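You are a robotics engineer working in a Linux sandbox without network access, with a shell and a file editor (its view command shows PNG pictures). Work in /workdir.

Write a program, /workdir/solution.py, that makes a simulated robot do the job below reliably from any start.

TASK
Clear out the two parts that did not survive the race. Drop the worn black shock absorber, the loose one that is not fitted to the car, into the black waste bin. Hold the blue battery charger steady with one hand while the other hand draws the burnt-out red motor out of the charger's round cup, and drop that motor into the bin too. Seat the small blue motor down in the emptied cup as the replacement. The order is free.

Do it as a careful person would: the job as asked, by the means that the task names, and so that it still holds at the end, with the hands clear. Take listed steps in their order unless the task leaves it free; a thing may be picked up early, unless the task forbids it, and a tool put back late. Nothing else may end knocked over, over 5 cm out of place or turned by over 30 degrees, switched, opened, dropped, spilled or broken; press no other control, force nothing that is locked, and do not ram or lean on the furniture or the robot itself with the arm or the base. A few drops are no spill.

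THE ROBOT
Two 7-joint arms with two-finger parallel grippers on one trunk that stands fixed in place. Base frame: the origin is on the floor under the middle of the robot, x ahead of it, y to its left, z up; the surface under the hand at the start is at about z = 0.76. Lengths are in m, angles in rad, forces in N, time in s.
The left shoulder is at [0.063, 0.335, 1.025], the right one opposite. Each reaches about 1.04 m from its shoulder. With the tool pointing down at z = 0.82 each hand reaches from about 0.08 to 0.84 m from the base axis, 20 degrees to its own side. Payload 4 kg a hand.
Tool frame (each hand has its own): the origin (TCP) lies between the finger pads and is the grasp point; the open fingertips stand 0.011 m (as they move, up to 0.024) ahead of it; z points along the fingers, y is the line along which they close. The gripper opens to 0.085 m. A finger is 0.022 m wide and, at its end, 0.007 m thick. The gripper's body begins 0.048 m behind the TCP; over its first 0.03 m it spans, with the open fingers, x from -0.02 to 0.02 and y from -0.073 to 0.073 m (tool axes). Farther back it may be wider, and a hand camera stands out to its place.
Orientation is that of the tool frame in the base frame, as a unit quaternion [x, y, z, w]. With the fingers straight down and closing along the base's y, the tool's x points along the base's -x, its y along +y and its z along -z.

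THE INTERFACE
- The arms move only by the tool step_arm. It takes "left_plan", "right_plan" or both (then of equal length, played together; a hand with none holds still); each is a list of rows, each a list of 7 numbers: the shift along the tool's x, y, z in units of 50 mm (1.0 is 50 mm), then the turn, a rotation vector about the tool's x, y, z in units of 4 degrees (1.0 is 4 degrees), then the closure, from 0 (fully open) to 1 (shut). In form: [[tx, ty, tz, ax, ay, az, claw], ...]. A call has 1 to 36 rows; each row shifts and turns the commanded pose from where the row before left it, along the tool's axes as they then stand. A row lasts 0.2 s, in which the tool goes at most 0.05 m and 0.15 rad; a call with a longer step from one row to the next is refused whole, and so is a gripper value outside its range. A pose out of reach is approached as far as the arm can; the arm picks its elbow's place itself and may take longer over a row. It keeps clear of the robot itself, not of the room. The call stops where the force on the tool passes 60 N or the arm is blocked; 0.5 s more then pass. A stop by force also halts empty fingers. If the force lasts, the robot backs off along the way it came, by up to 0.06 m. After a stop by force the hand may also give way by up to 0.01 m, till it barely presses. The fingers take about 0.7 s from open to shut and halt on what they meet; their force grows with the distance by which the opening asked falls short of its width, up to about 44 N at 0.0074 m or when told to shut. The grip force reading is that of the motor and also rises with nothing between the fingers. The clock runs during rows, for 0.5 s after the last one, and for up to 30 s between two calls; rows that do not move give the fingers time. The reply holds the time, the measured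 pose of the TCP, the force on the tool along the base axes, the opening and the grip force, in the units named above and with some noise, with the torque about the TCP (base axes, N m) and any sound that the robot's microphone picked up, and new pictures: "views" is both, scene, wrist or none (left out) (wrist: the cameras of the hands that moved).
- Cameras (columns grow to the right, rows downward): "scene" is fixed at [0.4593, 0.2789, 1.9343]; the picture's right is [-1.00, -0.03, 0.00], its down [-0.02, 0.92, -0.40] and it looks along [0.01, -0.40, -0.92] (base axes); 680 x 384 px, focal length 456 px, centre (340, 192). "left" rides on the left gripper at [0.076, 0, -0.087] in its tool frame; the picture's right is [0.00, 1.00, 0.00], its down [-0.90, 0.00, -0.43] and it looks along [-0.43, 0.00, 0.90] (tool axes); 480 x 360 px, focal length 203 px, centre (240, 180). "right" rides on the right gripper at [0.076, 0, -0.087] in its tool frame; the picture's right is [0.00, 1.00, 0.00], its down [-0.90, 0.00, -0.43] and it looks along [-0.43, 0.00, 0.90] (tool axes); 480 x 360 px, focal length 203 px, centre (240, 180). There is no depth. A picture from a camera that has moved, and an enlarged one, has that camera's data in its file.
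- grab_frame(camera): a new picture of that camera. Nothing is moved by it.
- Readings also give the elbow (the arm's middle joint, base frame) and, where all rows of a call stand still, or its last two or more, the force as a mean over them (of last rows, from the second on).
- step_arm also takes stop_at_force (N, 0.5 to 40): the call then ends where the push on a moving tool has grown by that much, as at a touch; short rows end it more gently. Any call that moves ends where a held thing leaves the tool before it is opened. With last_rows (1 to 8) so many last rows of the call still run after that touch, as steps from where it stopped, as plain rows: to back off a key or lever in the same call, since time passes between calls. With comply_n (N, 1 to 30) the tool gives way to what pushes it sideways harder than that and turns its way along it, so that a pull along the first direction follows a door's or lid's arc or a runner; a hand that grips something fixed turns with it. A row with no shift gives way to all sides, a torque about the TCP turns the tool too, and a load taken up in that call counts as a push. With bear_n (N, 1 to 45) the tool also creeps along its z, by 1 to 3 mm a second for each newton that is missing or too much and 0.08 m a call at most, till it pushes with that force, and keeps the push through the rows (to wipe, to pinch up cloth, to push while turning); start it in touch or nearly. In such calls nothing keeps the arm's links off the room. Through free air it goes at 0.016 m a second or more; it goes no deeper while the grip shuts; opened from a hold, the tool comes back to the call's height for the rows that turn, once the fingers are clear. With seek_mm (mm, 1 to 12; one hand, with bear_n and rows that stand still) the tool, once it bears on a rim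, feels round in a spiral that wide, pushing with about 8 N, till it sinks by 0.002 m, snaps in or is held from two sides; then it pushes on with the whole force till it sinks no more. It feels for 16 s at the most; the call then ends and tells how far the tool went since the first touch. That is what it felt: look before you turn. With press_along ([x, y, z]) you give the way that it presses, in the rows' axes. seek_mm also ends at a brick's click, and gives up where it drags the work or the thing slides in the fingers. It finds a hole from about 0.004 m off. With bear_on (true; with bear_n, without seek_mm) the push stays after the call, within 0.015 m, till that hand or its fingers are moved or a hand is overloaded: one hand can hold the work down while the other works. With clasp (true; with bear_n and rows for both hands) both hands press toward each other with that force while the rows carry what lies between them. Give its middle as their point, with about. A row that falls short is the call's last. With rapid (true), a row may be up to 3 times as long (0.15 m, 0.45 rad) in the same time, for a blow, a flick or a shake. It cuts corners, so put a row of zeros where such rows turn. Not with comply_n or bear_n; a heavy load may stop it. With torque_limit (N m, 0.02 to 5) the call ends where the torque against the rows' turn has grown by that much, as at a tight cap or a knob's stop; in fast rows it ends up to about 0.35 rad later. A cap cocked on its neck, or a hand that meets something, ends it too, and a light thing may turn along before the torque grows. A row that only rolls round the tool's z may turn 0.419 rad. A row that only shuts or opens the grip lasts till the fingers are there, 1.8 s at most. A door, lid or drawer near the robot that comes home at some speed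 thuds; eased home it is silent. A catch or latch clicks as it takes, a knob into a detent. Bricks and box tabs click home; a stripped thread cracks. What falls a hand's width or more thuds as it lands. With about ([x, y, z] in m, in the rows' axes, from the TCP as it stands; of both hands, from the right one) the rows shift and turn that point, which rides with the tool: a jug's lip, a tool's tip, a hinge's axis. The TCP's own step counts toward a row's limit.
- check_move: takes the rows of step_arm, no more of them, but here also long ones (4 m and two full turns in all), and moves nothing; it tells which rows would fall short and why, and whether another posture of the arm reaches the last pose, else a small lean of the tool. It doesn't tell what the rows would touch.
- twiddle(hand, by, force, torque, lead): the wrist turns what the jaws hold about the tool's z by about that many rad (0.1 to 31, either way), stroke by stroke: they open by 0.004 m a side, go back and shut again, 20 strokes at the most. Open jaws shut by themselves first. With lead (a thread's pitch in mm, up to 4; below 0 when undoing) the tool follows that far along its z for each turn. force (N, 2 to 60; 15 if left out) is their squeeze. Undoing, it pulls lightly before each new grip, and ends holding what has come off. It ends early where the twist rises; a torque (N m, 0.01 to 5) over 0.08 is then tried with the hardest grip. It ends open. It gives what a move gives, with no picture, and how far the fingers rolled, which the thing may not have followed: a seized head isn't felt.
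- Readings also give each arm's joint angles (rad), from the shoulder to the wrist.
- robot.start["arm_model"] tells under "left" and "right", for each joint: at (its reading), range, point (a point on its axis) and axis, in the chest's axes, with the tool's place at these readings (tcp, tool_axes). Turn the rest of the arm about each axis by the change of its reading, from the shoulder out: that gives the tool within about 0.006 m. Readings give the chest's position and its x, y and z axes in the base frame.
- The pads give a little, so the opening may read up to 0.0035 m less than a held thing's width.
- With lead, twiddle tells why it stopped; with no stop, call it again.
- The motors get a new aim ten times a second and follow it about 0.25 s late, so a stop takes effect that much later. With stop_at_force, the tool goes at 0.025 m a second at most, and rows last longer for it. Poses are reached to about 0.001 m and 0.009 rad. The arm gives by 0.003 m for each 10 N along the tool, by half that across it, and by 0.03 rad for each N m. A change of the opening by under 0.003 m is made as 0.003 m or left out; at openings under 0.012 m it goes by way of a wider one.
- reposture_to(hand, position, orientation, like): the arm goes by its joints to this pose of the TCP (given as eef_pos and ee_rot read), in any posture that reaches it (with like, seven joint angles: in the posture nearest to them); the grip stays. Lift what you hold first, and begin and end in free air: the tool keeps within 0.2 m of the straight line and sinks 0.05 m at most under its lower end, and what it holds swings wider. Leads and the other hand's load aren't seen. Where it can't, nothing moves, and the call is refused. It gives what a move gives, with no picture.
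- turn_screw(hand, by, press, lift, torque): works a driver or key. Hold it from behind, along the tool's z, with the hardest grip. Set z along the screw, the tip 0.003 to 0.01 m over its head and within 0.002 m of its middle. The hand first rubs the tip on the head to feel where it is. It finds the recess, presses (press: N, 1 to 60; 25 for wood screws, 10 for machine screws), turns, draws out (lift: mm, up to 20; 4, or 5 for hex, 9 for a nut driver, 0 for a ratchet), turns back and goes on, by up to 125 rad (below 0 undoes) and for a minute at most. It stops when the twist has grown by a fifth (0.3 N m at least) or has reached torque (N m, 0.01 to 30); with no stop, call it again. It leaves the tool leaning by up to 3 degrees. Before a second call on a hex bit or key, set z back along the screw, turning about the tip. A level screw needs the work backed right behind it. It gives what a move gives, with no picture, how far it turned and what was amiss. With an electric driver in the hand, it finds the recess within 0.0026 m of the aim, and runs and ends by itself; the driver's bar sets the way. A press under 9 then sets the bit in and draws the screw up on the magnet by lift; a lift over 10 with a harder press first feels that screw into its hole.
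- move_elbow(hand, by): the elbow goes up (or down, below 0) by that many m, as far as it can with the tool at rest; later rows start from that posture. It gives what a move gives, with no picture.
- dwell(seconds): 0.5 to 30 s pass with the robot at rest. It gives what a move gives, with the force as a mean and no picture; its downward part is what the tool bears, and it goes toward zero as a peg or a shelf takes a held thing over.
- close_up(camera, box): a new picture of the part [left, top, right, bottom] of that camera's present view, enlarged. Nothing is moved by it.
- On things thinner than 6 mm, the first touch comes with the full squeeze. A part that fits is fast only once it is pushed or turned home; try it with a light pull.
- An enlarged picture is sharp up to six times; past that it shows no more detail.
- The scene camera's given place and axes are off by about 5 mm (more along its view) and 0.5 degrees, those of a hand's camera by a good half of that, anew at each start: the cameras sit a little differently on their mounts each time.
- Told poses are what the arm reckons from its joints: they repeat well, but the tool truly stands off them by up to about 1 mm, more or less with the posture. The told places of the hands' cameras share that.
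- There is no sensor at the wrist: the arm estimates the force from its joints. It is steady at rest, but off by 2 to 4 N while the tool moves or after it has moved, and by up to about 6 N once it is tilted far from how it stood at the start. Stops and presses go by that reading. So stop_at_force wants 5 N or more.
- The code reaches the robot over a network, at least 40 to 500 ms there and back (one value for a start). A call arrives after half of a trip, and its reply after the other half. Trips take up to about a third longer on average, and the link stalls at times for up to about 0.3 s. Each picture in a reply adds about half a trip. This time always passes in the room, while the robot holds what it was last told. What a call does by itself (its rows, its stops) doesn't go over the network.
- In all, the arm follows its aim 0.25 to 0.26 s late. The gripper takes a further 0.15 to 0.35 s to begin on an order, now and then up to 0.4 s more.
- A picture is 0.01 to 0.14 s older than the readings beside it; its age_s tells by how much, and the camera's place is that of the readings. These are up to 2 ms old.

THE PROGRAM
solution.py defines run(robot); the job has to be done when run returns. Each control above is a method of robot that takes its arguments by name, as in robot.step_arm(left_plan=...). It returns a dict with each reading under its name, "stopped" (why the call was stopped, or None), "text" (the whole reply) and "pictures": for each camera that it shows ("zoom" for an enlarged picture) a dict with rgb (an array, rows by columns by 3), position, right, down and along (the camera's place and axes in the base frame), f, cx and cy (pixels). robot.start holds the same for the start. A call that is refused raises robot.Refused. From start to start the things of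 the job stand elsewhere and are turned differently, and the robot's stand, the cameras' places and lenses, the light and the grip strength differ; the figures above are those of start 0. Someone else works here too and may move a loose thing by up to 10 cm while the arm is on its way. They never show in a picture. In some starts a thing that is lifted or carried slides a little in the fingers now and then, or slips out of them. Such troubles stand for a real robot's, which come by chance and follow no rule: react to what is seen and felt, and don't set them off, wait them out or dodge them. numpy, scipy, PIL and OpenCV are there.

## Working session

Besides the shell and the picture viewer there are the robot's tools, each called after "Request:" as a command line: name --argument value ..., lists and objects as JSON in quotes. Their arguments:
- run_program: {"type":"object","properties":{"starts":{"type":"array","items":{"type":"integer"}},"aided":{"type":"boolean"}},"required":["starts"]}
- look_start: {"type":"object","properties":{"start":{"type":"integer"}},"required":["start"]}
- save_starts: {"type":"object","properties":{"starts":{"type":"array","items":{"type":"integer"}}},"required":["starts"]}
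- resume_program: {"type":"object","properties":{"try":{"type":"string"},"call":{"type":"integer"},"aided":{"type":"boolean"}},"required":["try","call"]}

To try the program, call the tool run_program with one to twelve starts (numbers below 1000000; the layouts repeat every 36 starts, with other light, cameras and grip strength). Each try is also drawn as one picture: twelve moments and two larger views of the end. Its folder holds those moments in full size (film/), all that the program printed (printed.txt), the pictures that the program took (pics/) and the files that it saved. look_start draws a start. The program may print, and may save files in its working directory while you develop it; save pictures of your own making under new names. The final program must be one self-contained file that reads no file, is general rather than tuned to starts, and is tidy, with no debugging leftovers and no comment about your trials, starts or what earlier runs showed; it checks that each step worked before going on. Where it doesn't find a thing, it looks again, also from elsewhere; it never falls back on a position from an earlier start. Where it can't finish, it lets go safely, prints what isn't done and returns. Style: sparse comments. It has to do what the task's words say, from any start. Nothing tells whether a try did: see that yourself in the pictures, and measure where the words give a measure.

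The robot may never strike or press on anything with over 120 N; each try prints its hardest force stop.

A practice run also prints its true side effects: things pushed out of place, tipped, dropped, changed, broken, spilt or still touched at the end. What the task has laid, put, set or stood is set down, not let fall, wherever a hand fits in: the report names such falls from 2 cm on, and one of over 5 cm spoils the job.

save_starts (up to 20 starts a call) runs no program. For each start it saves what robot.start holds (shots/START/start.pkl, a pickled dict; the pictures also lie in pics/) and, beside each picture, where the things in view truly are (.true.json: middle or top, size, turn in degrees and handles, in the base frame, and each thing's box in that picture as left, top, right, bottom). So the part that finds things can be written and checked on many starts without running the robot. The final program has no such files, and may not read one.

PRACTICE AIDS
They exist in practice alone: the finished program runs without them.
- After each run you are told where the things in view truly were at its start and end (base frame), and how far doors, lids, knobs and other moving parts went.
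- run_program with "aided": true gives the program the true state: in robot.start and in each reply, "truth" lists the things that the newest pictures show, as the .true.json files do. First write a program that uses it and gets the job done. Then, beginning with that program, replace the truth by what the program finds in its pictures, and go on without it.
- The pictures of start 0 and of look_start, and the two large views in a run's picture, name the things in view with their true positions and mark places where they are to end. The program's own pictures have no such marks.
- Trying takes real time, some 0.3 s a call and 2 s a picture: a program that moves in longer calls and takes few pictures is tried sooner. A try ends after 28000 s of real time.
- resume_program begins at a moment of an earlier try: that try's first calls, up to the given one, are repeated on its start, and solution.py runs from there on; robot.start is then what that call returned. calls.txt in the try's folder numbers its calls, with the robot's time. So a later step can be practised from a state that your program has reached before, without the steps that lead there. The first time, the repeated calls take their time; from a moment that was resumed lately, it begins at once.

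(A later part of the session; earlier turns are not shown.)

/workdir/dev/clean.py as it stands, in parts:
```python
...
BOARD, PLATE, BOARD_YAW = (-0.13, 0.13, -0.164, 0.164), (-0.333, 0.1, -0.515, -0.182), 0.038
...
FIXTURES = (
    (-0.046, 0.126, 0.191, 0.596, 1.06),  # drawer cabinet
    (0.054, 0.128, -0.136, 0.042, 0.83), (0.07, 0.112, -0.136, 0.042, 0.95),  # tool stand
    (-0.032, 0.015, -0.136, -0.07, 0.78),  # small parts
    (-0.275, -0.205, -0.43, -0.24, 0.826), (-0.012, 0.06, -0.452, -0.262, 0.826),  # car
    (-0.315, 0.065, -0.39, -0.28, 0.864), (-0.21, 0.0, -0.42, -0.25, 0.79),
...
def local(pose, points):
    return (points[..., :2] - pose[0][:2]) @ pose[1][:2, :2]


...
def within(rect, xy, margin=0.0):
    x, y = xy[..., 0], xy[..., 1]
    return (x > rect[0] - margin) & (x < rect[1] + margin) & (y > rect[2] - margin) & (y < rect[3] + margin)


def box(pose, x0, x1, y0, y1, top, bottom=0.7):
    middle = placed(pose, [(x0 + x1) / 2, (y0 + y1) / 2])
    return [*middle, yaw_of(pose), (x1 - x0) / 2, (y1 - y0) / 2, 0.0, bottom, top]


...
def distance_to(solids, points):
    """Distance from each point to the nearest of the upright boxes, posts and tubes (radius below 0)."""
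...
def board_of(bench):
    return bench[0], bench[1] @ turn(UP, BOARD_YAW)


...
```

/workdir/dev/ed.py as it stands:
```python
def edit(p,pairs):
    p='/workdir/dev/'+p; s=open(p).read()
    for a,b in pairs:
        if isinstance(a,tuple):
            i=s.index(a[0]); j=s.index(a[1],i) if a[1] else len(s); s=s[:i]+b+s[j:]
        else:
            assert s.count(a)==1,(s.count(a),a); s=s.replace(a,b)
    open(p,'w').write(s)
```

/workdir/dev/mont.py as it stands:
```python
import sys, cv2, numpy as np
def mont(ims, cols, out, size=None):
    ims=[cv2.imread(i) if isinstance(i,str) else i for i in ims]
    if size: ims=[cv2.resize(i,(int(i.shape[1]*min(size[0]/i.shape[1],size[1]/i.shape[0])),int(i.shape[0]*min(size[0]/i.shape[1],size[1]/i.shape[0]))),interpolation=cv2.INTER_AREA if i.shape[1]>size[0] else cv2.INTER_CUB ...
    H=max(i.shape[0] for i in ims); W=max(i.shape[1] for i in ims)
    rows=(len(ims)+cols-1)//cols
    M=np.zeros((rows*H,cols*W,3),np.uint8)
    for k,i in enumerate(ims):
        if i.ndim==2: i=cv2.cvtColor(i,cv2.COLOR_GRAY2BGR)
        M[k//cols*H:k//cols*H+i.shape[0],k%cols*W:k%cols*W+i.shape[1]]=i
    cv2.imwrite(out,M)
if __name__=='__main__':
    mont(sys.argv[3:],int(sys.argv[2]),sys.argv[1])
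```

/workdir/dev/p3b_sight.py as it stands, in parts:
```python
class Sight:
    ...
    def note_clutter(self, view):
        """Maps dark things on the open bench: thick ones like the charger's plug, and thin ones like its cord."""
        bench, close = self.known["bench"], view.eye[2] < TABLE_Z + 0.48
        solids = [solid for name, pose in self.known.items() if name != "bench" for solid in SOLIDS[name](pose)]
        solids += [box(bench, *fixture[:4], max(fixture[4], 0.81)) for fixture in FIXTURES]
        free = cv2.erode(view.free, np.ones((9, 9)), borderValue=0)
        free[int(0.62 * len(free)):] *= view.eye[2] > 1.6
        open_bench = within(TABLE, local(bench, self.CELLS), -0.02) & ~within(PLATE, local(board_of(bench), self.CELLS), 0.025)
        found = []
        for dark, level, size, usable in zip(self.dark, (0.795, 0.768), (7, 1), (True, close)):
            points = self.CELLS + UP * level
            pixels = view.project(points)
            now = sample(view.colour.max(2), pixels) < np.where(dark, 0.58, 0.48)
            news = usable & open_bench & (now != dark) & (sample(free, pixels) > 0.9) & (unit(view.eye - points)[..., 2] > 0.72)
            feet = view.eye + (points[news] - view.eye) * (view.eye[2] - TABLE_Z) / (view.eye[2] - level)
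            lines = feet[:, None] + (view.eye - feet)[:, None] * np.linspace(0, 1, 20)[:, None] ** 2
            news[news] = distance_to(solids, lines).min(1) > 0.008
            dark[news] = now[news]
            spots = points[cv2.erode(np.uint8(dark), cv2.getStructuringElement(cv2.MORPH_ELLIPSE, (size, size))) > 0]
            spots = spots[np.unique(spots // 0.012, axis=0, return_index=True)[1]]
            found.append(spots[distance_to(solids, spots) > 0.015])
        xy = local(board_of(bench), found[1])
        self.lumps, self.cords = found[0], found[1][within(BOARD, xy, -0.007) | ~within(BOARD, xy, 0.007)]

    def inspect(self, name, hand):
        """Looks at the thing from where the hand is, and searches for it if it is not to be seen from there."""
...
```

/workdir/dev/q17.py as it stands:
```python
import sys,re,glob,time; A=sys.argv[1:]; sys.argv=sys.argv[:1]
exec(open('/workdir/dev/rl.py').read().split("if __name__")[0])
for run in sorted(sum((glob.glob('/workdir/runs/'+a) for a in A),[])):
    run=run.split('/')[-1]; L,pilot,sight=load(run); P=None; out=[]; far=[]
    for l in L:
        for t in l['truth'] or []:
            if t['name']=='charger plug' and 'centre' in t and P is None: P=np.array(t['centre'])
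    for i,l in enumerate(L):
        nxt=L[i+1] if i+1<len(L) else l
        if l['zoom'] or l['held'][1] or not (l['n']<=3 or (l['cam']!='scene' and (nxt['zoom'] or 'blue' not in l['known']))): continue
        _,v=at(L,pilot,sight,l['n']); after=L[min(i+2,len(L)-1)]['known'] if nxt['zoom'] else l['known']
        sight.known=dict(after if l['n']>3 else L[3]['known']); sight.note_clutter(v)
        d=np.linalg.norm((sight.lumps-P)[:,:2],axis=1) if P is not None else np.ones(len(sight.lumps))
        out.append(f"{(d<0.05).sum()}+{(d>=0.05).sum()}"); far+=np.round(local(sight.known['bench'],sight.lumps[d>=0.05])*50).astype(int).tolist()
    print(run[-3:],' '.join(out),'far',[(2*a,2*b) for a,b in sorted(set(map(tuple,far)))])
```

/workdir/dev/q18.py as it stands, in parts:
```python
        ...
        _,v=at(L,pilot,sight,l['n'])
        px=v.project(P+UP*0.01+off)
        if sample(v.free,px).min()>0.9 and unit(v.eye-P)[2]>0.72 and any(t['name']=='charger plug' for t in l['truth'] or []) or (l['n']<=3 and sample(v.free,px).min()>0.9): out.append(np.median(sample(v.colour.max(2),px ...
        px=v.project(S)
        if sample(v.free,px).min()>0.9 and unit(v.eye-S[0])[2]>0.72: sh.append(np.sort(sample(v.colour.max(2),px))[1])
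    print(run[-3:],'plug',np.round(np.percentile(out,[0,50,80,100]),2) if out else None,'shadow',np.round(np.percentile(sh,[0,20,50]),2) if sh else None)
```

```bash
cd /workdir; cat dev/p4_job.py | sed -n 331,650p
```

```text
        """How well this hand gets over the bin; minus infinity if it does not."""
        position, rotation, merit = self.drop_poses()
        q, index = self.pilot.arms[hand].postures(position, rotation, (0.0,))
        if not len(q):
            return -np.inf
        good = (self.pilot.arms[hand].slack(q) > 0.15) & (self.pilot.clearance(hand, q, self.sight.solids(), both=False) > 0.005)
        return 0.5 * merit[index[good]].max(initial=-np.inf)

    def lower_into_bin(self, lowest):
        """Goes as deep into the bin as the hand has room, for a short fall."""
        pilot, hand, pose = self.pilot, self.hand, self.sight.known["bin"]
        (p, r), arm = pilot.aim[hand], pilot.arms[hand]
        dx, dy, z = grid(np.arange(-0.04, 0.041, 0.01), np.arange(-0.04, 0.041, 0.01), np.arange(lowest, p[2], 0.02))
        goals = np.c_[pose[0][0] + dx, pose[0][1] + dy, z]
        trail, good = arm.follow(np.tile(pilot.joints(hand), (len(z), 1)), *between(p, r, goals, r, np.arange(1, 11) / 10))
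        solids = self.sight.solids(("bin",)) + bin_wall_solids(pose)
        room = np.minimum(pilot.clearance(hand, trail, solids, both=True).min(1),
                          pilot.clearance(hand, trail, solids, hand_balls(self.opening())).min(1))
        good &= (room > 0) & (arm.slack(trail).min(1) > 0.05)
        if good.any():
            cost = z + 1.2 * np.hypot(dx, dy) - 5 * np.minimum(room, 0.012)
            self.check_hold(pilot.glide(hand, [(goals[good][np.argmin(cost[good])], r)]))

    def throw_away(self):
        pilot, sight, hand = self.pilot, self.sight, self.hand
        sight.follow_bin("scene")
        for _ in range(4):
            self.carry(*self.drop_poses())
            sure = sight.follow_bin(hand)
            if not sure:
                sight.follow_bin("scene")
            if sight.in_bin(pilot.pose(hand)[0], 0.055):
                break
        else:
            raise Trouble("the hand does not get over the bin")
        above = pilot.aim[hand]
        try:
            self.lower_into_bin(BIN_TOP - 0.01 if not sure else 0.95 if self.held == "shock" else 0.85)
            pilot.grip(hand, self.opening())
            self.let_go()
            pilot.stay(hand, 2)
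        finally:
            pilot.glide(hand, [above])
        if pilot.grip(hand, 0) > 0.003:
            raise Trouble("something is still between the fingers")

    def grip_reaches(self, name, hand, styles=None, most=40):
        """Ways to grip a loose thing; styles, if given, holds the merit of each usable style of grip on a motor."""
        sight, pose = self.sight, self.sight.known[name]
        others = sight.solids((name,))
        if name == "shock":
            grips = [(*shock_grips(pose, (-0.004, 0.002)), (0.036, 0.046, 0.056), 2 * SHOCK_RADIUS),
                     (*shock_grips(pose, (-0.012, -0.002, 0.008)), (0.03,), 2 * SHOCK_RADIUS)]
        else:
            position, rotation, style, merit = motor_grips(pose)
            merit = merit - 1.2 * np.abs(np.arccos(np.clip(-rotation[:, 2, 2], -1, 1)) - 0.35) - 0.3 * camera_under(rotation)
            if styles is not None:
                merit = merit + [styles.get(s, -np.inf) for s in style]
            grips = [(position, rotation, merit - loss, (width,), 2 * MOTOR_RADIUS) for width, loss in ((0.06, 0), (0.048, 0.6))]
        if styles is None and abs(pose[1][2, 2]) < 0.2:
            grips.append((*end_grips(name, pose, others), (OPEN,), 0.06))
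        cords = sight.cords_near(pose[0], 0.08)
        for solids in [sight.solids() + cords] + [sight.solids()] * bool(cords):
            for position, rotation, merit, widths, shut in grips:
                found = []
                for width in widths:
                    free = np.isfinite(merit) & (closing_room(position, rotation, width, shut, others) > 0)
                    found += self.reaches(hand, position[free], rotation[free], width, merit[free], solids, most=most)
                if found:
                    return found
        return []

    def waste_reaches(self, name, hands, most=20):
        found = []
        for hand in hands:
            merit = self.bin_merit(hand)
            for reach in self.grip_reaches(name, hand, most=most) if np.isfinite(merit) else []:
                reach.merit += merit
                found.append(reach)
        return found

    def push_reaches(self, hands):
        """Ways for shut fingers to get behind the shock absorber where it lies along the pit board's edge."""
        sight = self.sight
        if not sight.board_edge():
            return []
        out, push = sight.board_edge()
        along = unit(push)
        if any(sight.cords_near(sight.known["shock"][0] + push * share, 0.03) for share in np.linspace(0.3, 1.1, 15)):
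            return []
        tilt, cant, aside = grid(np.radians(np.arange(0, 46, 5)), [0, 0.12, 0.24], [0.004, 0.006])
        rotation = turn(np.cross(UP, out), cant) @ leaning(np.arctan2(along[1], along[0]) + 0 * tilt, -tilt)
        position = sight.known["shock"][0] + out * aside[:, None] - along * 0.05 - rotation[:, :, 2] * tip_reach(0)
        position[:, 2] = PLATE_Z + 0.001 + tip_drop(rotation, 0.004)
        solids = [solid for solid in sight.solids() if solid[7] != BOARD_Z]
        return [reach for hand in hands for reach in
                self.reaches(hand, position, rotation, 0.0, -tilt - 2 * cant - 100 * aside, solids, along * PUSH)]

    def push_out(self):
        """Slides the shock absorber along the pit board's edge, stroke by stroke, till it lies free."""
        pilot, sight = self.pilot, self.sight
        for _ in range(5):
            if not sight.board_edge():
                return
            reach = self.close_in("shock", self.push_reaches)
            hand, push = reach.hand, sight.board_edge()[1]
            pilot.glide(hand, [(reach.position, reach.rotation)], 0.02, stop_at_force=9)
            if np.linalg.norm(pilot.pose(hand)[0] - reach.position) < 0.004:
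                pilot.shift(hand, unit(push) * min(np.linalg.norm(push) + 0.009, PUSH), 0.01, stop_at_force=15)
            else:
                self.failed.append(reach)
            self.back_out(reach)
            sight.inspect("shock", hand)

    def pick_up(self, name, plan):
        """Takes a loose thing by one of the planned grips; if there is none, it is first moved to a better place."""
        def any_grip(hands):
            return [reach for hand in hands for reach in self.grip_reaches(name, hand)]

        try:
            reach = self.close_in(name, plan)
        except NoWay:
            if name == "shock" and self.sight.board_edge() and not any_grip(HANDS):
                self.push_out()
            else:
                self.take(name, self.close_in(name, any_grip))
                self.put_down()
            reach = self.close_in(name, plan)
        self.take(name, reach)

    def hold_reaches(self, hand):
        """Pinches on the walls of the charger's battery tray, with the fingertips just over its deck."""
        charger = self.sight.known["charger"]
        spots = [(-0.0735, 0.038, np.pi / 2), (0.0735, 0.04, np.pi / 2)]
        spots += [(x, y, 0.0) for x in (-0.052, -0.025, 0.0, 0.03) for y in (0.0665, 0.0095)]
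        spot, tilt, roll = grid(np.arange(len(spots)), np.radians(np.arange(-65, 66, 5)), [0, np.pi])
        spots = np.array(spots)[spot]
        rotation = leaning(yaw_of(charger) + spots[:, 2], tilt, roll)
        position = np.c_[placed(charger, spots[:, :2]), DECK_Z + 0.002 + tip_drop(rotation, 0)]
        position[:, :2] -= rotation[:, :2, 2] * (tip_reach(0) - 0.004)
        merit = -np.abs(tilt) - 0.3 * camera_under(rotation) + 6 * np.linalg.norm(spots[:, :2] - CUP, axis=1)
        return self.reaches(hand, position, rotation, 0.022, merit, self.sight.solids(), 0 * UP, 60)

    def paired_holds(self, hands):
        """Holds on the charger that leave the other hand room to draw the red motor."""
        self.sight.need("red")
        pilot, found = self.pilot, []
        for hand in hands:
            draws = self.grip_reaches("red", other(hand), most=150)
            if not draws:
                continue
            merits = np.array([draw.merit for draw in draws]) + max(self.bin_merit(other(hand)), -5)
            trails = np.vstack([draw.trail[[0, 5, -1]] for draw in draws])
            centres, radii, _ = pilot.arms[other(hand)].body(trails, hand_balls(0.06))
            for hold in self.hold_reaches(hand):
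                body, body_radii, _ = pilot.arms[hand].body(hold.trail[-1], hand_balls(0.003))
                gap = gap_between(centres, radii, body[0], body_radii).reshape(-1, 3).min(1)
                if gap.max() > 0.022:
                    hold.merit += (merits + 40 * np.minimum(gap, 0.06))[gap > 0.022].max()
                    found.append(hold)
        return found

    def draw_red(self):
        pilot = self.pilot
        hold = self.close_in("charger", self.paired_holds)
        self.pinch("charger", hold, 0.001, 0.008)
        try:
            pilot.bear(hold.hand, 14, bear_on=True)
            pilot.busy = hold.hand
            self.take("red", self.close_in("red", lambda _: self.grip_reaches("red", other(hold.hand))))
        except NoWay:
            self.failed.append(hold)
            raise
        finally:
            pilot.busy = None
            self.back_out(hold, 0.008)

    def discard(self, name):
        sight = self.sight
        last = sight.lost.get(name)
        if last is not None and sight.in_bin(last, 0.035) and last[2] > 0.84:
            del sight.lost[name]
            return
        sight.need(name)
        if sight.in_bin(sight.known[name][0], 0.02):
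            del sight.known[name]
            return
        if name == "red" and np.linalg.norm(sight.known[name][0] - sight.cup()) < 0.025:
            self.draw_red()
        else:
            self.pick_up(name, lambda hands: self.waste_reaches(name, hands))
        self.throw_away()

    def blue_reaches(self, hands):
        """Grips on the blue motor with which the hand also gets down to the cup."""
        position, rotation, style, merit = motor_grips(upright(*self.sight.cup()))
        merit -= 3 * np.maximum(np.arccos(np.clip(-rotation[:, 2, 2], -1, 1)) - 0.6, 0)
        found = []
        for hand in hands:
            seats = self.reaches(hand, position, rotation, 0.052, merit, self.sight.solids(("blue",)), most=2000)
            styles = {style[seat.index]: 0.5 * seat.merit for seat in reversed(seats)}
            found += self.grip_reaches("blue", hand, styles)
        return found

    def lower_into_cup(self):
        """Lines the held motor up with the cup by sight and lowers it by feel. True if it got to the cup's floor."""
        pilot, sight, hand = self.pilot, self.sight, self.hand

        def over_cup(gap):
            r = pilot.aim[hand][1]
            r = pointing(r @ self.grasp[1][:, 2]).T @ r
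            return sight.cup() + UP * gap - r @ self.grasp[0], r

        def height():
            p, r = pilot.pose(hand)
            return (p + r @ self.grasp[0])[2] - CUP_FLOOR_Z

        view = sight.look(hand)
        self.set_grasp(sight.in_hand(hand, "blue", self.grasp, view))
        if view.likeness("charger", sight.known["charger"])[1] < 0.25 or not sight.detect("charger", hand, view):
            sight.follow_charger()
        if np.linalg.norm(over_cup(LIFT)[0] - pilot.aim[hand][0]) > 0.025:
            return False
        self.check_hold(pilot.glide(hand, [over_cup(0.035), over_cup(0.026)], 0.015))
        pilot.shift(hand, -UP * 0.036, 0.01, stop_at_force=8)
        if height() > 0.003:
            pilot.bear(hand, 10)
        if height() > 0.007:
            pilot.bear(hand, 10, seek_mm=7)
        self.check_hold()
        if height() < 0.007:
            return True
        self.check_hold(pilot.glide(hand, [(pilot.aim[hand][0] + UP * 0.02, pilot.aim[hand][1]), over_cup(LIFT)], 0.015))
        return False

    def seat_blue(self):
        sight = self.sight
        sight.need("blue")
        if not sight.in_cup("blue"):
            if sight.known["blue"][1][2, 2] < 0.9:
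                sight.search("charger")  # a sideways grip hides the cup from the hand's camera later on
            self.pick_up("blue", self.blue_reaches)
            yaws = np.radians(np.arange(0, 360, 5))
            for _ in range(4):
                way = self.hover(np.tile(sight.cup(), (len(yaws), 1)), turn(UP, yaws), 0 * yaws)
                if self.lower_into_cup():
                    break
                self.failed.append(way)
            else:
                raise Trouble("the blue motor does not go into the cup")
            self.release(way)
            view = sight.look(way.hand)
            sight.detect("charger", way.hand, view)
            if not (sight.detect("blue", way.hand, view) and sight.in_cup("blue")):
                sight.search("blue")
        if not sight.in_cup("blue"):
            raise Trouble("the blue motor is not down in the cup")

    def cup_is_free(self):
        sight = self.sight
        place = sight.known["red"][0] if "red" in sight.known else sight.lost.get("red")
        return place is None or np.linalg.norm((place - sight.cup())[:2]) > 0.06

    def free_hands(self):
        """Sets down what is still held; failing that, lowers it till it touches something."""
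        try:
            if self.held:
                self.put_down()
        except Trouble:
            if self.held:
                hand, name = self.hand, self.held
                self.pilot.shift(hand, -UP * 0.35, 0.02, stop_at_force=6)
                self.pilot.grip(hand, 0.06)
                self.let_go()
                self.sight.lost[name] = self.pilot.pose(hand)[0] * [1, 1, 0]
                self.pilot.shift(hand, UP * 0.1)

    def work(self, undone):
        """Does the steps in undone, which maps each to the reason why it is not done yet."""
        sight = self.sight
        sight.orient()
        sight.need("charger", "blue")
        sight.note("red", upright(*sight.cup()))
        queue, setbacks = list(undone), dict.fromkeys(undone, 0.0)
        while queue:
            name = queue.pop(0)
            try:
                if name != "blue":
                    self.discard(name)
                elif self.cup_is_free():
                    self.seat_blue()
                else:
                    raise Trouble("the cup is not empty")
                del undone[name]
            except Trouble as trouble:
                undone[name] = str(trouble)
                self.free_hands()
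                if isinstance(trouble, NoWay) and not sight.in_cup(name):
                    sight.forget(name)
                setbacks[name] += {Upset: 0.5, Missing: 2}.get(type(trouble), 1)
                if setbacks[name] < 4:
                    queue.insert(0 if isinstance(trouble, Upset) else len(queue), name)


def run(robot):
    job = Job(robot)
    undone = dict.fromkeys(("red", "shock", "blue"), "it was not begun")
    try:
        job.work(undone)
        for hand in HANDS:
            if job.pilot.pose(hand)[0][2] < 1.15:
                job.pilot.park(hand, job.sight.solids())
    except Trouble as trouble:
        print(f"Stopped: {trouble}.")
    for name, reason in undone.items():
        print(f"Not done: the {NAMES[name]} is not in the {'cup' if name == 'blue' else 'bin'} ({reason}).")
    if not undone:
        print("Done: the shock absorber and the red motor are in the bin, and the blue motor is in the cup.")
```

```bash
cd /workdir; cat dev/rl.py; cat dev/harness.py; cat dev/build.sh; cat dev/brief.sh
```

```text
"""Replay helper: rebuild views from a run's log."""
import sys,pickle,glob; sys.path.insert(0,'/workdir/dev')
from mont import mont
exec(open('/workdir/dev/clean.py').read())
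class Rb:
    def __init__(s,st): s.start=st
def load(run):
    d=pickle.load(open(f'/workdir/runs/{run}/log.pkl','rb'))
    pilot=Pilot(Rb(d['start'])); sight=Sight(pilot); sight.white=d['white']; sight.mount=d['mount']
    return d['log'],pilot,sight
def at(L,pilot,sight,n,load=True):
    l=[l for l in L if l['n']==n][0]; pilot.state=l['state']; pilot.load=dict(l['load']); sight.known=dict(l['known'])
    for h in HANDS: pilot.aim[h]=pilot.pose(h)
    return l,sight.view(l['cam'],l['pic'],load)
def show(v,items=(),k=1):
    im=np.clip(v.colour[:,:,::-1]*200,0,255); im=(im*(0.55+0.45*v.free[...,None])+(1-v.free[...,None])*[0,40,0]).astype(np.uint8)
    im=cv2.resize(im,None,fx=k,fy=k,interpolation=cv2.INTER_CUBIC)
    for n,pose in items:
        for _,_,poly in v.outlines(n,pose): cv2.polylines(im,[np.round(np.clip((poly+.5)*k-.5,-1e4,1e4)*16).astype(np.int32)],True,(0,255,255),1,cv2.LINE_AA,4)
    return im
if __name__=='__main__':
    ims=[]
    for a in sys.argv[1:]:
        if '_' in a: L,pilot,sight=load(a+'/..' if False else a); tag=a; continue
        l,v=at(L,pilot,sight,int(a))
        im=show(v,[(n,p) for n,p in l['known'].items() if n in(('red','blue','shock','bin') if 'B' in sys.argv[0:1]+[__import__('os').environ.get('B','')] else ('red','blue','shock'))]); cv2.putText(im,f'{tag} {a}',(3,14),0,0.5,(0,0,255),1); ims.append(cv2.resize(im,(480,360)))
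    while len(ims)%3 and len(ims)>3: ims.append(ims[0]*0)
    cv2.imwrite('/workdir/v/rl.png',np.vstack([np.hstack(ims[i:i+3]) for i in range(0,len(ims),3)]))


import pickle, time, traceback, functools
DBG = open("dbg.txt", "w")
LOG = []
def dbg(*a): print(*a, file=DBG, flush=True)
def _f(v, k=3): return "[" + " ".join(f"{x:.{k}f}" for x in np.ravel(v)) + "]"
def _desc(r):
    z = r.rotation[:, 2]
    return f"{r.hand[0]} {_f(r.position)} az{np.degrees(np.arctan2(z[1], z[0])):.0f} t{np.degrees(np.arccos(min(1, -z[2]))):.0f}{'v' if r.rotation[2, 0] < -0.05 else ''} w{r.width * 1000:.0f} m{r.merit:.1f}"
_run = run
_S = {"truth": {}, "pics": 0, "depth": 0}
def _wrap(cls, name, show=lambda *a, **k: "", res=None):
    f = getattr(cls, name)
    @functools.wraps(f)
    def g(self, *a, **k):
        pilot = getattr(self, "pilot", self)
        dbg(" " * _S["depth"] + f"{name} {show(*a, **k)} t={pilot.state['t']:.0f}")
        _S["depth"] += 1
        try:
            r = f(self, *a, **k)
            if res: dbg(" " * _S["depth"] + "->", res(self, r, *a))
            return r
        except Trouble as e:
            if not hasattr(e, "told"): dbg(" " * _S["depth"] + "!!", type(e).__name__, e); e.told = 1
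            raise
        finally:
            _S["depth"] -= 1
    setattr(cls, name, g)
def _err(name, pose):
    T = _S["truth"]
    key = {"bin": "waste bin", "charger": "battery charger", "shock": "shock absorber"}.get(name, "electric motor")
    c = pose[0] + (pose[1][:, 2] * 0.027 if name in ("red", "blue") else 0)
    ts = T.get(key)
    s = f"{_f(c)} " + (f"yaw{np.degrees(yaw_of(pose)):.0f}" if name in ("bin", "charger") else f"ax{_f(pose[1][:, 2], 2)}")
    if not ts: return s
    t = min(ts, key=lambda t: np.linalg.norm(c - t["centre"]))
    e = (c - t["centre"]) * 1000
    return s + f" err{_f(e[:2] if name in ('bin', 'charger') else e, 1)} true yaw{t['yaw']:.0f} tilt{t['tilt']:.0f}"
_call = Pilot.call
def _loud(self, tool, **a):
    try:
        r = _call(self, tool, **a)
    except NoWay as e:
        dbg("REFUSED", e, {k: _f(v) for k, v in a.items() if k in ("position", "like")}, [_f(self.joints(h)) for h in HANDS])
        raise
    if r.get("pictures"):
        _S["pics"] += 1
        for cam, pic in r["pictures"].items():
            LOG.append(dict(n=_S["pics"], cam=a.get("camera"), zoom=cam == "zoom", pic=pic, truth=r.get("truth"), known=dict(_S["job"].sight.known), clutter=(_S["job"].sight.lumps, _S["job"].sight.cords), load=dict(self.load),
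                            held=(_S["job"].hand, _S["job"].held, _S["job"].grasp), state={k: v for k, v in self.state.items() if k not in ("pictures", "text", "truth")}))
        now = {}
        for t in r.get("truth") or []:
            if "centre" in t: now.setdefault(t["name"], []).append(t)
        _S["truth"].update(now)
    extra = [l for l in r["text"].split("\n") if l and not l.startswith(("left_", "right_", "chest", "t:", "truth", "left joints", "right joints")) and "cx and cy" not in l]
    extra = [l[:170] for l in extra if "taken" not in l]
    if extra and not r.get("pictures"): dbg(" " * _S["depth"] + "#", tool, self.state["t"], extra)
    return r
Pilot.call = _loud
for _n in ("discard", "pick_up", "close_in"): _wrap(Job, _n, lambda n, *a: n)
for _n in ("seat_blue", "draw_red", "throw_away", "put_down", "hover", "push_out"): _wrap(Job, _n)
_wrap(Job, "carry", res=lambda s, r, *a: f"{_f(s.pilot.aim[s.hand][0])} tilt {np.degrees(np.arccos(-s.pilot.aim[s.hand][1][2, 2].clip(-1, 1))):.0f}")
_wrap(Job, "lower_into_bin", res=lambda s, r, *a: _f(s.pilot.aim[s.hand][0]))
_wrap(Job, "lower_into_cup", res=lambda s, r, *a: f"{r} base {_f(s.pilot.pose(s.hand)[0] + s.pilot.pose(s.hand)[1] @ s.grasp[0], 4)} F{_f(s.pilot.force(s.hand), 1)}")
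_wrap(Job, "pinch", lambda n, r, *a: _desc(r), lambda s, _, n, r, *a: f"width {s.pilot.width(r.hand):.4f}")
_wrap(Job, "come_to", lambda r: _desc(r))
_wrap(Pilot, "park", lambda h, *a: h)
_wrap(Sight, "search", lambda n: n)
_wrap(Sight, "orient", res=lambda s, r: f"bench {_f(s.known['bench'][0])} {np.degrees(yaw_of(s.known['bench'])):.0f} " + " ".join(_err(n, p) for n, p in s.known.items() if n != "bench"))
_wrap(Sight, "look_down_on", lambda p: _f(p), lambda s, r, *a: r)
_wrap(Sight, "in_hand", res=lambda s, r, h, n, g, v: f"pic{_S['pics']} moved {_f((r[0] - g[0]) * 1000, 1)} " + _err(n, (s.pilot.pose(h)[0] + s.pilot.pose(h)[1] @ r[0], s.pilot.pose(h)[1] @ r[1])))
_note, _forget, _detect, _review = Sight.note, Sight.forget, Sight.detect, Sight.review
def _n(self, name, pose): dbg(" " * _S["depth"] + f"= {name} pic{_S['pics']}", _err(name, pose)); _note(self, name, pose)
def _g(self, name):
    if name in self.known: dbg(" " * _S["depth"] + f"forget {name} pic{_S['pics']}")
    _forget(self, name)
def _d(self, name, hand, view):
    r = _detect(self, name, hand, view)
    if not r: dbg(" " * _S["depth"] + f"NOT SEEN {name} pic{_S['pics']}")
    return r
_clutter = Sight.note_clutter
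def _r(self, view):
    was = self.lumps; _clutter(self, view)
    if was.shape != self.lumps.shape and len(self.lumps): dbg(" " * _S["depth"] + f"lumps {len(self.lumps)} {_f(self.lumps.min(0))} {_f(self.lumps.max(0))} cords {len(self.cords)}")
Sight.note, Sight.forget, Sight.detect, Sight.note_clutter = _n, _g, _d, _r
_init = Job.__init__
def _i(self, robot):
    _init(self, robot); _S["job"] = self
    for h in HANDS:
        if self.pilot.width(h) < 0.08: self.pilot.grip(h, OPEN)
Job.__init__ = _i
def run(robot):
    try:
        _run(robot)
    except Exception:
        dbg(traceback.format_exc()); print("CRASH", traceback.format_exc()[-300:])
    finally:
        s = _S["job"].sight
        dbg("end t", _S["job"].pilot.state["t"], "cpu", round(time.process_time()))
        pickle.dump(dict(log=LOG, white=s.white, mount=s.mount, start={k: v for k, v in robot.start.items() if k != "pictures"}), open("log.pkl", "wb"))
#!/bin/bash
cd /workdir
cat dev/p1_model.py dev/p2_pilot.py dev/p3_vision.py dev/p3b_sight.py dev/p4_job.py > dev/clean.py
if [ "$1" = final ]; then cp dev/clean.py solution.py; else cat dev/clean.py dev/harness.py > solution.py; fi
python -m py_compile solution.py && wc -l dev/clean.py; rm -rf __pycache__
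#!/bin/bash
for d in "$@"; do echo "== $d"; grep -E '!!|NOT SEEN|REFUSED|forget|put_down|seek|spiral|-> False|end t|Traceback' $d/dbg.txt | cut -c1-150; done
```

```bash
cd /workdir; sed -i 's/px=v.project(P+UP\*0.01+off)/px=v.project(P+UP*0.01+off)[None]/; s/px=v.project(S)$/px=v.project(S)[None]/; s/np.sort(sample(v.colour.max(2),px))\[1\]/np.sort(sample(v.colour.max(2),px)[0])[1]/' dev/q18.py; timeout 560 python dev/q18.py '029*' '030*'
```

```text
111 plug [0.18 0.37 0.39 0.4 ] shadow [0.36 0.39 0.41]
112 plug [0.28 0.33 0.36 0.37] shadow [0.45 0.45 0.46]
114 plug [0.22 0.33 0.37 0.54] shadow [0.59 0.61 0.67]
116 plug [0.21 0.28 0.34 0.35] shadow [0.44 0.45 0.52]
119 plug [0.21 0.33 0.33 0.35] shadow [0.41 0.41 0.42]
120 plug [0.18 0.24 0.28 0.29] shadow [0.48 0.48 0.51]
121 plug [0.21 0.29 0.32 0.4 ] shadow [0.52 0.54 0.58]
122 plug [0.25 0.32 0.38 0.39] shadow [0.27 0.29 0.32]
123 plug [0.2  0.29 0.29 0.29] shadow [0.54 0.55 0.56]
124 plug [0.22 0.23 0.34 0.43] shadow [0.37 0.37 0.4 ]
125 plug [0.21 0.31 0.32 0.4 ] shadow [0.62 0.66 0.74]
126 plug [0.23 0.32 0.37 0.41] shadow [0.33 0.34 0.43]
127 plug [0.2  0.23 0.5  0.51] shadow [0.46 0.48 0.5 ]
128 plug [0.06 0.37 0.45 0.47] shadow [0.44 0.57 0.76]
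129 plug [0.21 0.23 0.29 0.42] shadow [0.38 0.43 0.48]
130 plug [0.18 0.22 0.35 0.42] shadow [0.46 0.46 0.47]
131 plug [0.21 0.29 0.33 0.38] shadow [0.32 0.36 0.37]
132 plug [0.22 0.31 0.34 0.36] shadow [0.45 0.47 0.55]
133 plug [0.2  0.26 0.29 0.37] shadow [0.43 0.45 0.48]
134 plug [0.18 0.22 0.23 0.39] shadow [0.35 0.38 0.4 ]
135 plug [0.21 0.25 0.29 0.56] shadow [0.34 0.37 0.43]
136 plug [0.21 0.29 0.52 0.55] shadow [0.33 0.34 0.35]
137 plug [0.21 0.24 0.27 0.28] shadow [0.37 0.41 0.45]
138 plug [0.19 0.23 0.24 0.25] shadow [0.43 0.46 0.49]
```

```bash
cd /workdir; cat dev/p3_vision.py | sed -n 1,130p; sed -n 1,80p dev/p1_model.py
```

```text
def drum(kind, radius, z0, z1, centre=(0.0, 0.0), top_radius=None):
    ring = heading(np.arange(32) * np.pi / 16)
    return kind, np.vstack([ring * radius + [*centre, z0], ring * (top_radius or radius) + [*centre, z1]])


def slab(kind, x0, x1, y0, y1, z0, z1=None):
    return kind, np.array(list(itertools.product((x0, x1), (y0, y1), (z0, z0 if z1 is None else z1))))


def joined(*parts):
    return parts[0][0], np.vstack([corners for _, corners in parts])


def motor_looks(colour):
    return [joined(drum(colour, 0.018, 0.013, 0.048), drum(colour, 0.015, 0.013, 0.0508)), drum("bell", 0.017, 0, 0.01),
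            drum("any", 0.0178, 0.01, 0.013), drum("any", 0.0065, 0.0508, 0.0535), drum("any", 0.0016, 0.0535, 0.066)]


# How the things look: convex parts in the thing's frame, each with its kind of colour, the main one first.
LOOKS = {
    "bench": [slab("rough", -0.85, 0.27, -1.2, 0.72, -0.001), slab("plain", *TABLE, 0.0),
              slab("rough", -0.265, 0.037, -0.517, -0.183, 0.005), slab("dark", -0.68, -0.465, -0.718, -0.548, 0.02),
              slab("deck", -0.357, -0.122, 0.415, 0.582, 0.003), slab("green", -0.333, -0.267, 0.258, 0.355, 0.03),
              slab("dark", -0.418, -0.368, 0.203, 0.26, 0.01), slab("brass", -0.41, -0.365, -0.72, -0.585, 0.02),
              slab("green", -0.338, -0.293, -0.71, -0.575, 0.02), slab("any", -0.046, 0.126, 0.191, 0.596, 0.0, 0.3),
              slab("any", 0.054, 0.128, -0.136, 0.042, 0.0, 0.15), slab("any", -0.71, 0.13, -1.5, -0.75, 0.001)],
    "bin": [drum("dark", BIN_FOOT_RADIUS, 0.0, BIN_TOP - TABLE_Z, top_radius=BIN_RADIUS)],
    "charger": [joined(slab("deck", -0.085, 0.085, -0.072, 0.072, -0.04, 0.0),
                       slab("deck", -0.082, 0.082, -0.075, 0.075, -0.04, 0.0)),
                slab("brass", -0.069, -0.047, 0.024, 0.052, 0.0), slab("brass", 0.047, 0.069, 0.024, 0.052, 0.0),
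                slab("dark", -0.0727, 0.0077, -0.0262, -0.0024, 0.0), *(slab("dark", *wall, 0.0, 0.0115) for wall in TRAY_WALLS),
                drum("dark", 0.0118, 0.0, 0.0155, DIAL), drum("cup", 0.0236, 0.0, 0.018, CUP)],
    "red": motor_looks("red"),
    "blue": motor_looks("blue"),
    "shock": [drum("plum", 0.006, -0.01, 0.016), drum("dim", 0.0078, -0.0225, -0.01), drum("dim", 0.0035, -0.03, -0.0225),
              drum("dim", 0.007, 0.016, 0.019), drum("gold", 0.0028, 0.021, 0.03)],
}
# The mix of red, green and blue in which each kind stands out.
CONTRAST = {"deck": (-1, 0, 1), "dark": (-0.3, -0.3, -0.3), "cup": (-0.3, -0.3, -0.3), "bell": (-0.3, -0.3, -0.3),
            "brass": (1, 0.5, -0.5),
            "red": (1, -1, 0), "blue": (-0.3, -1, 1.1), "dim": (-0.3, -0.3, -0.3), "plum": (0.2, -1, 0.2),
            "gold": (0.5, 0.5, -1)}


def middle_of(name):
    return LOOKS[name][0][1].mean(0)


def sort_colours(colour):
    """How much each pixel of a white-balanced picture is of each kind of colour."""
    red, green, blue = cv2.split(np.log(colour + 0.06))
    warm, cool, light = red - green, blue - green, colour.max(2)
    lit = ramp(light, 0.08, 0.16)
    kinds = {
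        "dark": ramp(light, 0.38, 0.26),
        "dim": ramp(light, 0.7, 0.55),
        "plain": ramp(np.hypot(warm, cool), 0.16, 0.1) * ramp(light, 0.58, 0.72),
        "deck": ramp(cool - warm, 0.12, 0.24) * ramp(cool, 0.02, 0.08) * ramp(cool, 0.36, 0.28) * lit,
        "blue": ramp(cool, 0.26, 0.34) * ramp(warm, -0.05, -0.15) * lit,
        "red": ramp(warm, 0.35, 0.55) * ramp(cool, -0.4, -0.28) * lit,
        "green": ramp(warm, -0.15, -0.3) * ramp(cool, -0.05, -0.15) * lit,
        "gold": ramp(cool, -0.15, -0.3) * ramp(warm, -0.15, -0.05) * lit,
        "plum": ramp(warm + cool, 0.12, 0.25) * ramp(abs(warm - 0.25), 0.5, 0.38) * ramp(cool, -0.08, -0.02) * lit,
    }
    kinds["brass"] = np.maximum(kinds["gold"] * ramp(cool, -0.28, -0.38), ramp(light, 1.15, 1.3))
    kinds["cup"] = np.max([kinds[k] for k in ("dark", "red", "blue", "brass")], axis=0)
    kinds["bell"] = np.maximum(kinds["dark"], kinds["gold"]) * (1 - kinds["red"]) * (1 - kinds["blue"])
    kinds["rough"] = 1 - kinds["plain"]
    return kinds


def lattice(step, count):
    steps = np.arange(-count, count + 1) * step
    return np.transpose(grid(steps, steps, [0.0]))


def fill(image, polygon, value):
    cv2.fillConvexPoly(image, np.round(np.clip(polygon, -1e4, 1e4) * 16).astype(np.int32), value, shift=4)


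def sample(image, pixels):
    return cv2.remap(image, pixels.astype(np.float32), None, cv2.INTER_LINEAR)


def rings(centres, radii):
    """Directions that graze the balls, seen from the origin."""
    distance = np.linalg.norm(centres, axis=1, keepdims=True)
    line, sine = centres / distance, np.minimum(radii[:, None] / distance, 0.99)
    side = unit(np.cross(line, [0.6, 0.8, 0.01]))
    angle = np.arange(16)[:, None, None] * np.pi / 8
    rim = line * np.sqrt(1 - sine ** 2) + sine * (side * np.cos(angle) + np.cross(line, side) * np.sin(angle))
    return rim.transpose(1, 0, 2)


class View:
    """A picture with its camera, sorted by colour, and without the robot's own parts."""

    def __init__(self, picture, white, centres, radii):
        self.eye, self.f = np.array(picture["position"]), picture["f"]
        self.axes = np.array([picture[key] for key in ("right", "down", "along")])
        self.centre = np.array([picture["cx"], picture["cy"]]) - 0.5
        colour = cv2.GaussianBlur(np.array(picture["rgb"], np.float32), (0, 0), 0.7)
        self.size = np.array(colour.shape[1::-1])
        self.free = np.ones(colour.shape[:2], np.float32)
        for rim in rings(centres - self.eye, radii):
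            if (rim @ self.axes[2]).min() > 0.02:
                fill(self.free, self.project(self.eye + rim), 0)
        self.white = self.bench_colour(colour) if white is None else white
        self.colour = (colour / self.white).astype(np.float32)
        self.kinds = sort_colours(self.colour)
        self.match = {kind: (share - 0.4) / 0.6 * self.free for kind, share in self.kinds.items()}

    def bench_colour(self, colour):
        x, y = np.meshgrid(np.arange(0.25, 0.95, 0.01), np.arange(-0.5, 0.5, 0.01))
        pixels = self.project(np.dstack([x, y, 0 * x + TABLE_Z]))
        seen = sample(colour, pixels)[sample(self.free, pixels) > 0.9]
        seen = seen if len(seen) > 300 else colour.reshape(-1, 3)
        seen = seen[np.argsort(seen.sum(1))]
        return np.median(seen[int(0.65 * len(seen)):int(0.92 * len(seen))], axis=0)

    def project(self, points):
        ahead = (points - self.eye) @ self.axes.T
        return self.f * ahead[..., :2] / np.maximum(ahead[..., 2:], 0.004) + self.centre

    def on_level(self, pixel, z):
        ray = np.r_[(pixel - self.centre) / self.f, 1] @ self.axes
        return self.eye + ray * (z - self.eye[2]) / min(ray[2], -1e-3)

"""Bins the worn shock absorber and the red motor, and seats the blue motor in the charger's cup."""
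import itertools

import cv2
import numpy as np
from scipy.sparse.csgraph import dijkstra
from scipy.spatial.transform import Rotation

HANDS = ("left", "right")
UP = np.array([0.0, 0.0, 1.0])
TABLE_Z, BOARD_Z, PLATE_Z = 0.76, 0.773, 0.765
OPEN = 0.085
CAMERA = np.array([0.076, 0.0, -0.087])
NAMES = {"red": "red motor", "blue": "blue motor", "shock": "shock absorber", "bin": "waste bin",
         "charger": "charger", "bench": "bench"}

BIN_RADIUS, BIN_FOOT_RADIUS, BIN_TOP = 0.12, 0.097, 1.03
MOTOR_RADIUS, MOTOR_BELL, MOTOR_CAN, MOTOR_SHAFT = 0.018, 0.012, 0.05, 0.066
SHOCK_RADIUS, SHOCK_LENGTH = 0.008, 0.061

# The charger, in its own frame.
DECK_Z, CUP_FLOOR_Z, CUP_RIM_Z, TRAY_RIM_Z = 0.8, 0.802, 0.82, 0.812
DECK = (-0.085, 0.085, -0.075, 0.075)
CUP, DIAL, KEY = np.array([[0.055, -0.022], [-0.045, -0.055], [0.005, -0.056]])
TRAY_WALLS = ((-0.075, 0.075, 0.008, 0.012), (-0.075, 0.075, 0.064, 0.068),
              (-0.075, -0.071, 0.008, 0.068), (0.071, 0.075, 0.008, 0.068))

# The bench, from the middle of its pit board. Solids are (x0, x1, y0, y1, top).
TABLE = (-0.71, 0.13, -1.5, 0.585)
BOARD, PLATE, BOARD_YAW = (-0.13, 0.13, -0.164, 0.164), (-0.333, 0.1, -0.515, -0.182), 0.038
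# The ends of each edge of the dark mat under the car, and the direction of its lighter side.
MAT_EDGES = np.array([[(-0.255, -0.1785), (-0.11, -0.17), (0, 1)], [(-0.11, -0.17), (0.02, -0.1682), (0, 1)],
                      [(-0.2668, -0.184), (-0.268, -0.21), (-1, 0)], [(0.0342, -0.184), (0.0342, -0.24), (1, 0)]])
CALIPER = ((-0.005, 0.06, -0.11, -0.03, 0.812), (-0.04, 0.0, -0.052, -0.022, 0.806), (-0.069, -0.04, -0.035, -0.011, 0.806))
FIXTURES = (
    (-0.046, 0.126, 0.191, 0.596, 1.06),  # drawer cabinet
    (0.054, 0.128, -0.136, 0.042, 0.83), (0.07, 0.112, -0.136, 0.042, 0.95),  # tool stand
    (-0.032, 0.015, -0.136, -0.07, 0.78),  # small parts
    (-0.275, -0.205, -0.43, -0.24, 0.826), (-0.012, 0.06, -0.452, -0.262, 0.826),  # car
    (-0.315, 0.065, -0.39, -0.28, 0.864), (-0.21, 0.0, -0.42, -0.25, 0.79),
    (-0.075, 0.04, -0.63, -0.57, 1.03), (-0.158, -0.112, -0.63, -0.585, 0.872),  # bottles
    (-0.25, -0.19, -0.632, -0.572, 0.82), (-0.41, -0.29, -0.72, -0.568, 0.784),  # cup, packs
    (-0.68, -0.465, -0.718, -0.548, 0.785), (-0.7, 0.13, -1.5, -0.74, 0.9),  # scale, far tools
    (-0.335, -0.195, 0.222, 0.365, 0.793), (-0.425, -0.36, 0.195, 0.428, 0.777),  # sponge, brush
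    (-0.365, -0.115, 0.405, 0.59, 0.764),  # cloth
)
LAMP_RING = (-0.068, -0.446, 0.11, 1.225, 1.265)
LAMP_ARM = ((0.06, -0.56, 0.77), (0.088, -0.601, 1.056), (0.2, -0.471, 1.27), (0.03, -0.455, 1.25))


def unit(v):
    return v / np.linalg.norm(v, axis=-1, keepdims=True)


def turn(axis, angle):
    return Rotation.from_rotvec(np.multiply.outer(angle, axis)).as_matrix()


def heading(angle):
    return np.stack([np.cos(angle), np.sin(angle), np.zeros_like(angle)], -1)


def leaning(azimuth, tilt, roll=0.0):
    """Tool axes with the fingers tilted from straight down toward the azimuth, camera outward."""
    return turn(UP, azimuth) @ turn([0, -1, 0], tilt) @ np.diag([1.0, -1, -1]) @ turn(UP, roll)


def upright(x, y, z, yaw=0.0):
    """A pose is a position and a rotation."""
    return np.array([x, y, z]), turn(UP, yaw)


def yaw_of(pose):
    return np.arctan2(pose[1][1, 0], pose[1][0, 0])


def placed(pose, xy):
    return np.asarray(xy) @ pose[1][:2, :2].T + pose[0][:2]
```

```bash
cd /workdir/dev; cat > /tmp/e.py <<'EOF'
from ed import edit
edit('p3b_sight.py',[("""        xy = local(board_of(bench), found[1])
        self.lumps, self.cords = found[0], found[1][within(BOARD, xy, -0.007) | ~within(BOARD, xy, 0.007)]
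""","""        xy = local(board_of(bench), found[1])
        self.lumps = found[0][distance_to([box(bench, *FIXTURES[0])], found[0]) > 0.09]  # the cabinet's shade is as dark
        self.cords = found[1][within(BOARD, xy, -0.007) | ~within(BOARD, xy, 0.007)]
""")])
EOF
PYTHONPATH=. python /tmp/e.py; ./build.sh; cd ..; timeout 560 python dev/q17.py '029*' '030*'
```

```text
1840 dev/clean.py
111 0+0 0+0 0+0 5+0 7+0 5+0 11+0 11+0 11+0 11+0 11+0 10+0 10+0 far []
112 0+0 0+0 0+0 4+0 4+0 5+1 5+5 6+5 6+4 far [(0, -4), (0, -2)]
114 5+0 5+0 5+0 6+0 7+3 7+0 7+0 2+0 3+0 0+0 far [(-2, -4), (0, -4)]
116 5+0 8+0 7+0 5+0 5+0 5+0 5+0 5+0 11+0 11+0 11+0 far []
119 0+0 0+0 0+0 4+0 6+0 6+0 6+0 6+0 6+0 9+0 9+0 far []
120 0+0 0+0 0+0 4+0 9+0 9+0 8+0 8+0 8+0 far []
121 0+0 0+0 0+0 4+0 4+0 4+0 4+0 4+0 4+0 4+0 far []
122 0+0 5+0 5+0 5+0 5+0 5+0 5+0 6+0 5+0 5+0 5+0 5+0 5+0 5+0 5+0 5+0 far []
123 6+0 6+0 6+0 5+0 5+0 5+0 5+0 5+0 5+0 5+0 5+0 5+0 far []
124 0+0 0+0 0+0 3+0 8+0 6+0 6+0 6+0 9+0 11+0 far []
125 2+0 6+0 6+0 6+0 8+0 6+0 7+0 7+0 7+0 6+0 6+0 far []
126 4+0 5+0 3+0 3+0 4+0 6+0 6+0 5+0 5+0 5+0 far []
127 6+0 6+0 7+0 7+0 5+0 6+0 6+0 6+0 6+0 far []
128 4+0 5+0 5+0 5+0 3+0 7+0 7+0 7+0 7+0 7+0 far []
129 0+0 0+0 0+0 6+0 5+0 5+0 7+0 7+0 6+0 6+0 6+0 far []
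130 4+0 4+0 6+0 6+0 9+0 9+0 9+1 9+0 9+0 5+0 far [(0, -4)]
131 0+0 0+0 0+0 2+0 10+0 10+0 10+0 8+0 9+0 8+0 8+0 far []
132 4+0 3+0 3+0 3+0 3+0 7+0 7+0 7+0 7+0 7+0 7+0 7+0 far []
133 0+0 0+0 0+0 3+0 3+0 3+0 4+0 7+0 7+0 7+0 7+0 far []
134 4+0 7+0 9+0 9+0 9+0 11+0 11+0 11+0 11+0 11+0 11+0 11+0 11+0 11+0 far []
135 5+0 5+0 5+0 5+0 5+0 8+1 6+0 1+0 1+0 4+0 4+0 4+0 4+0 far [(-2, -4)]
136 5+0 6+0 5+0 5+0 3+0 6+0 6+0 6+0 6+0 far []
137 2+0 4+0 4+0 4+0 4+0 4+0 4+0 4+0 4+0 4+0 4+0 4+0 far []
138 9+0 9+0 8+0 8+0 6+0 7+0 7+0 7+0 7+0 7+0 far []
```

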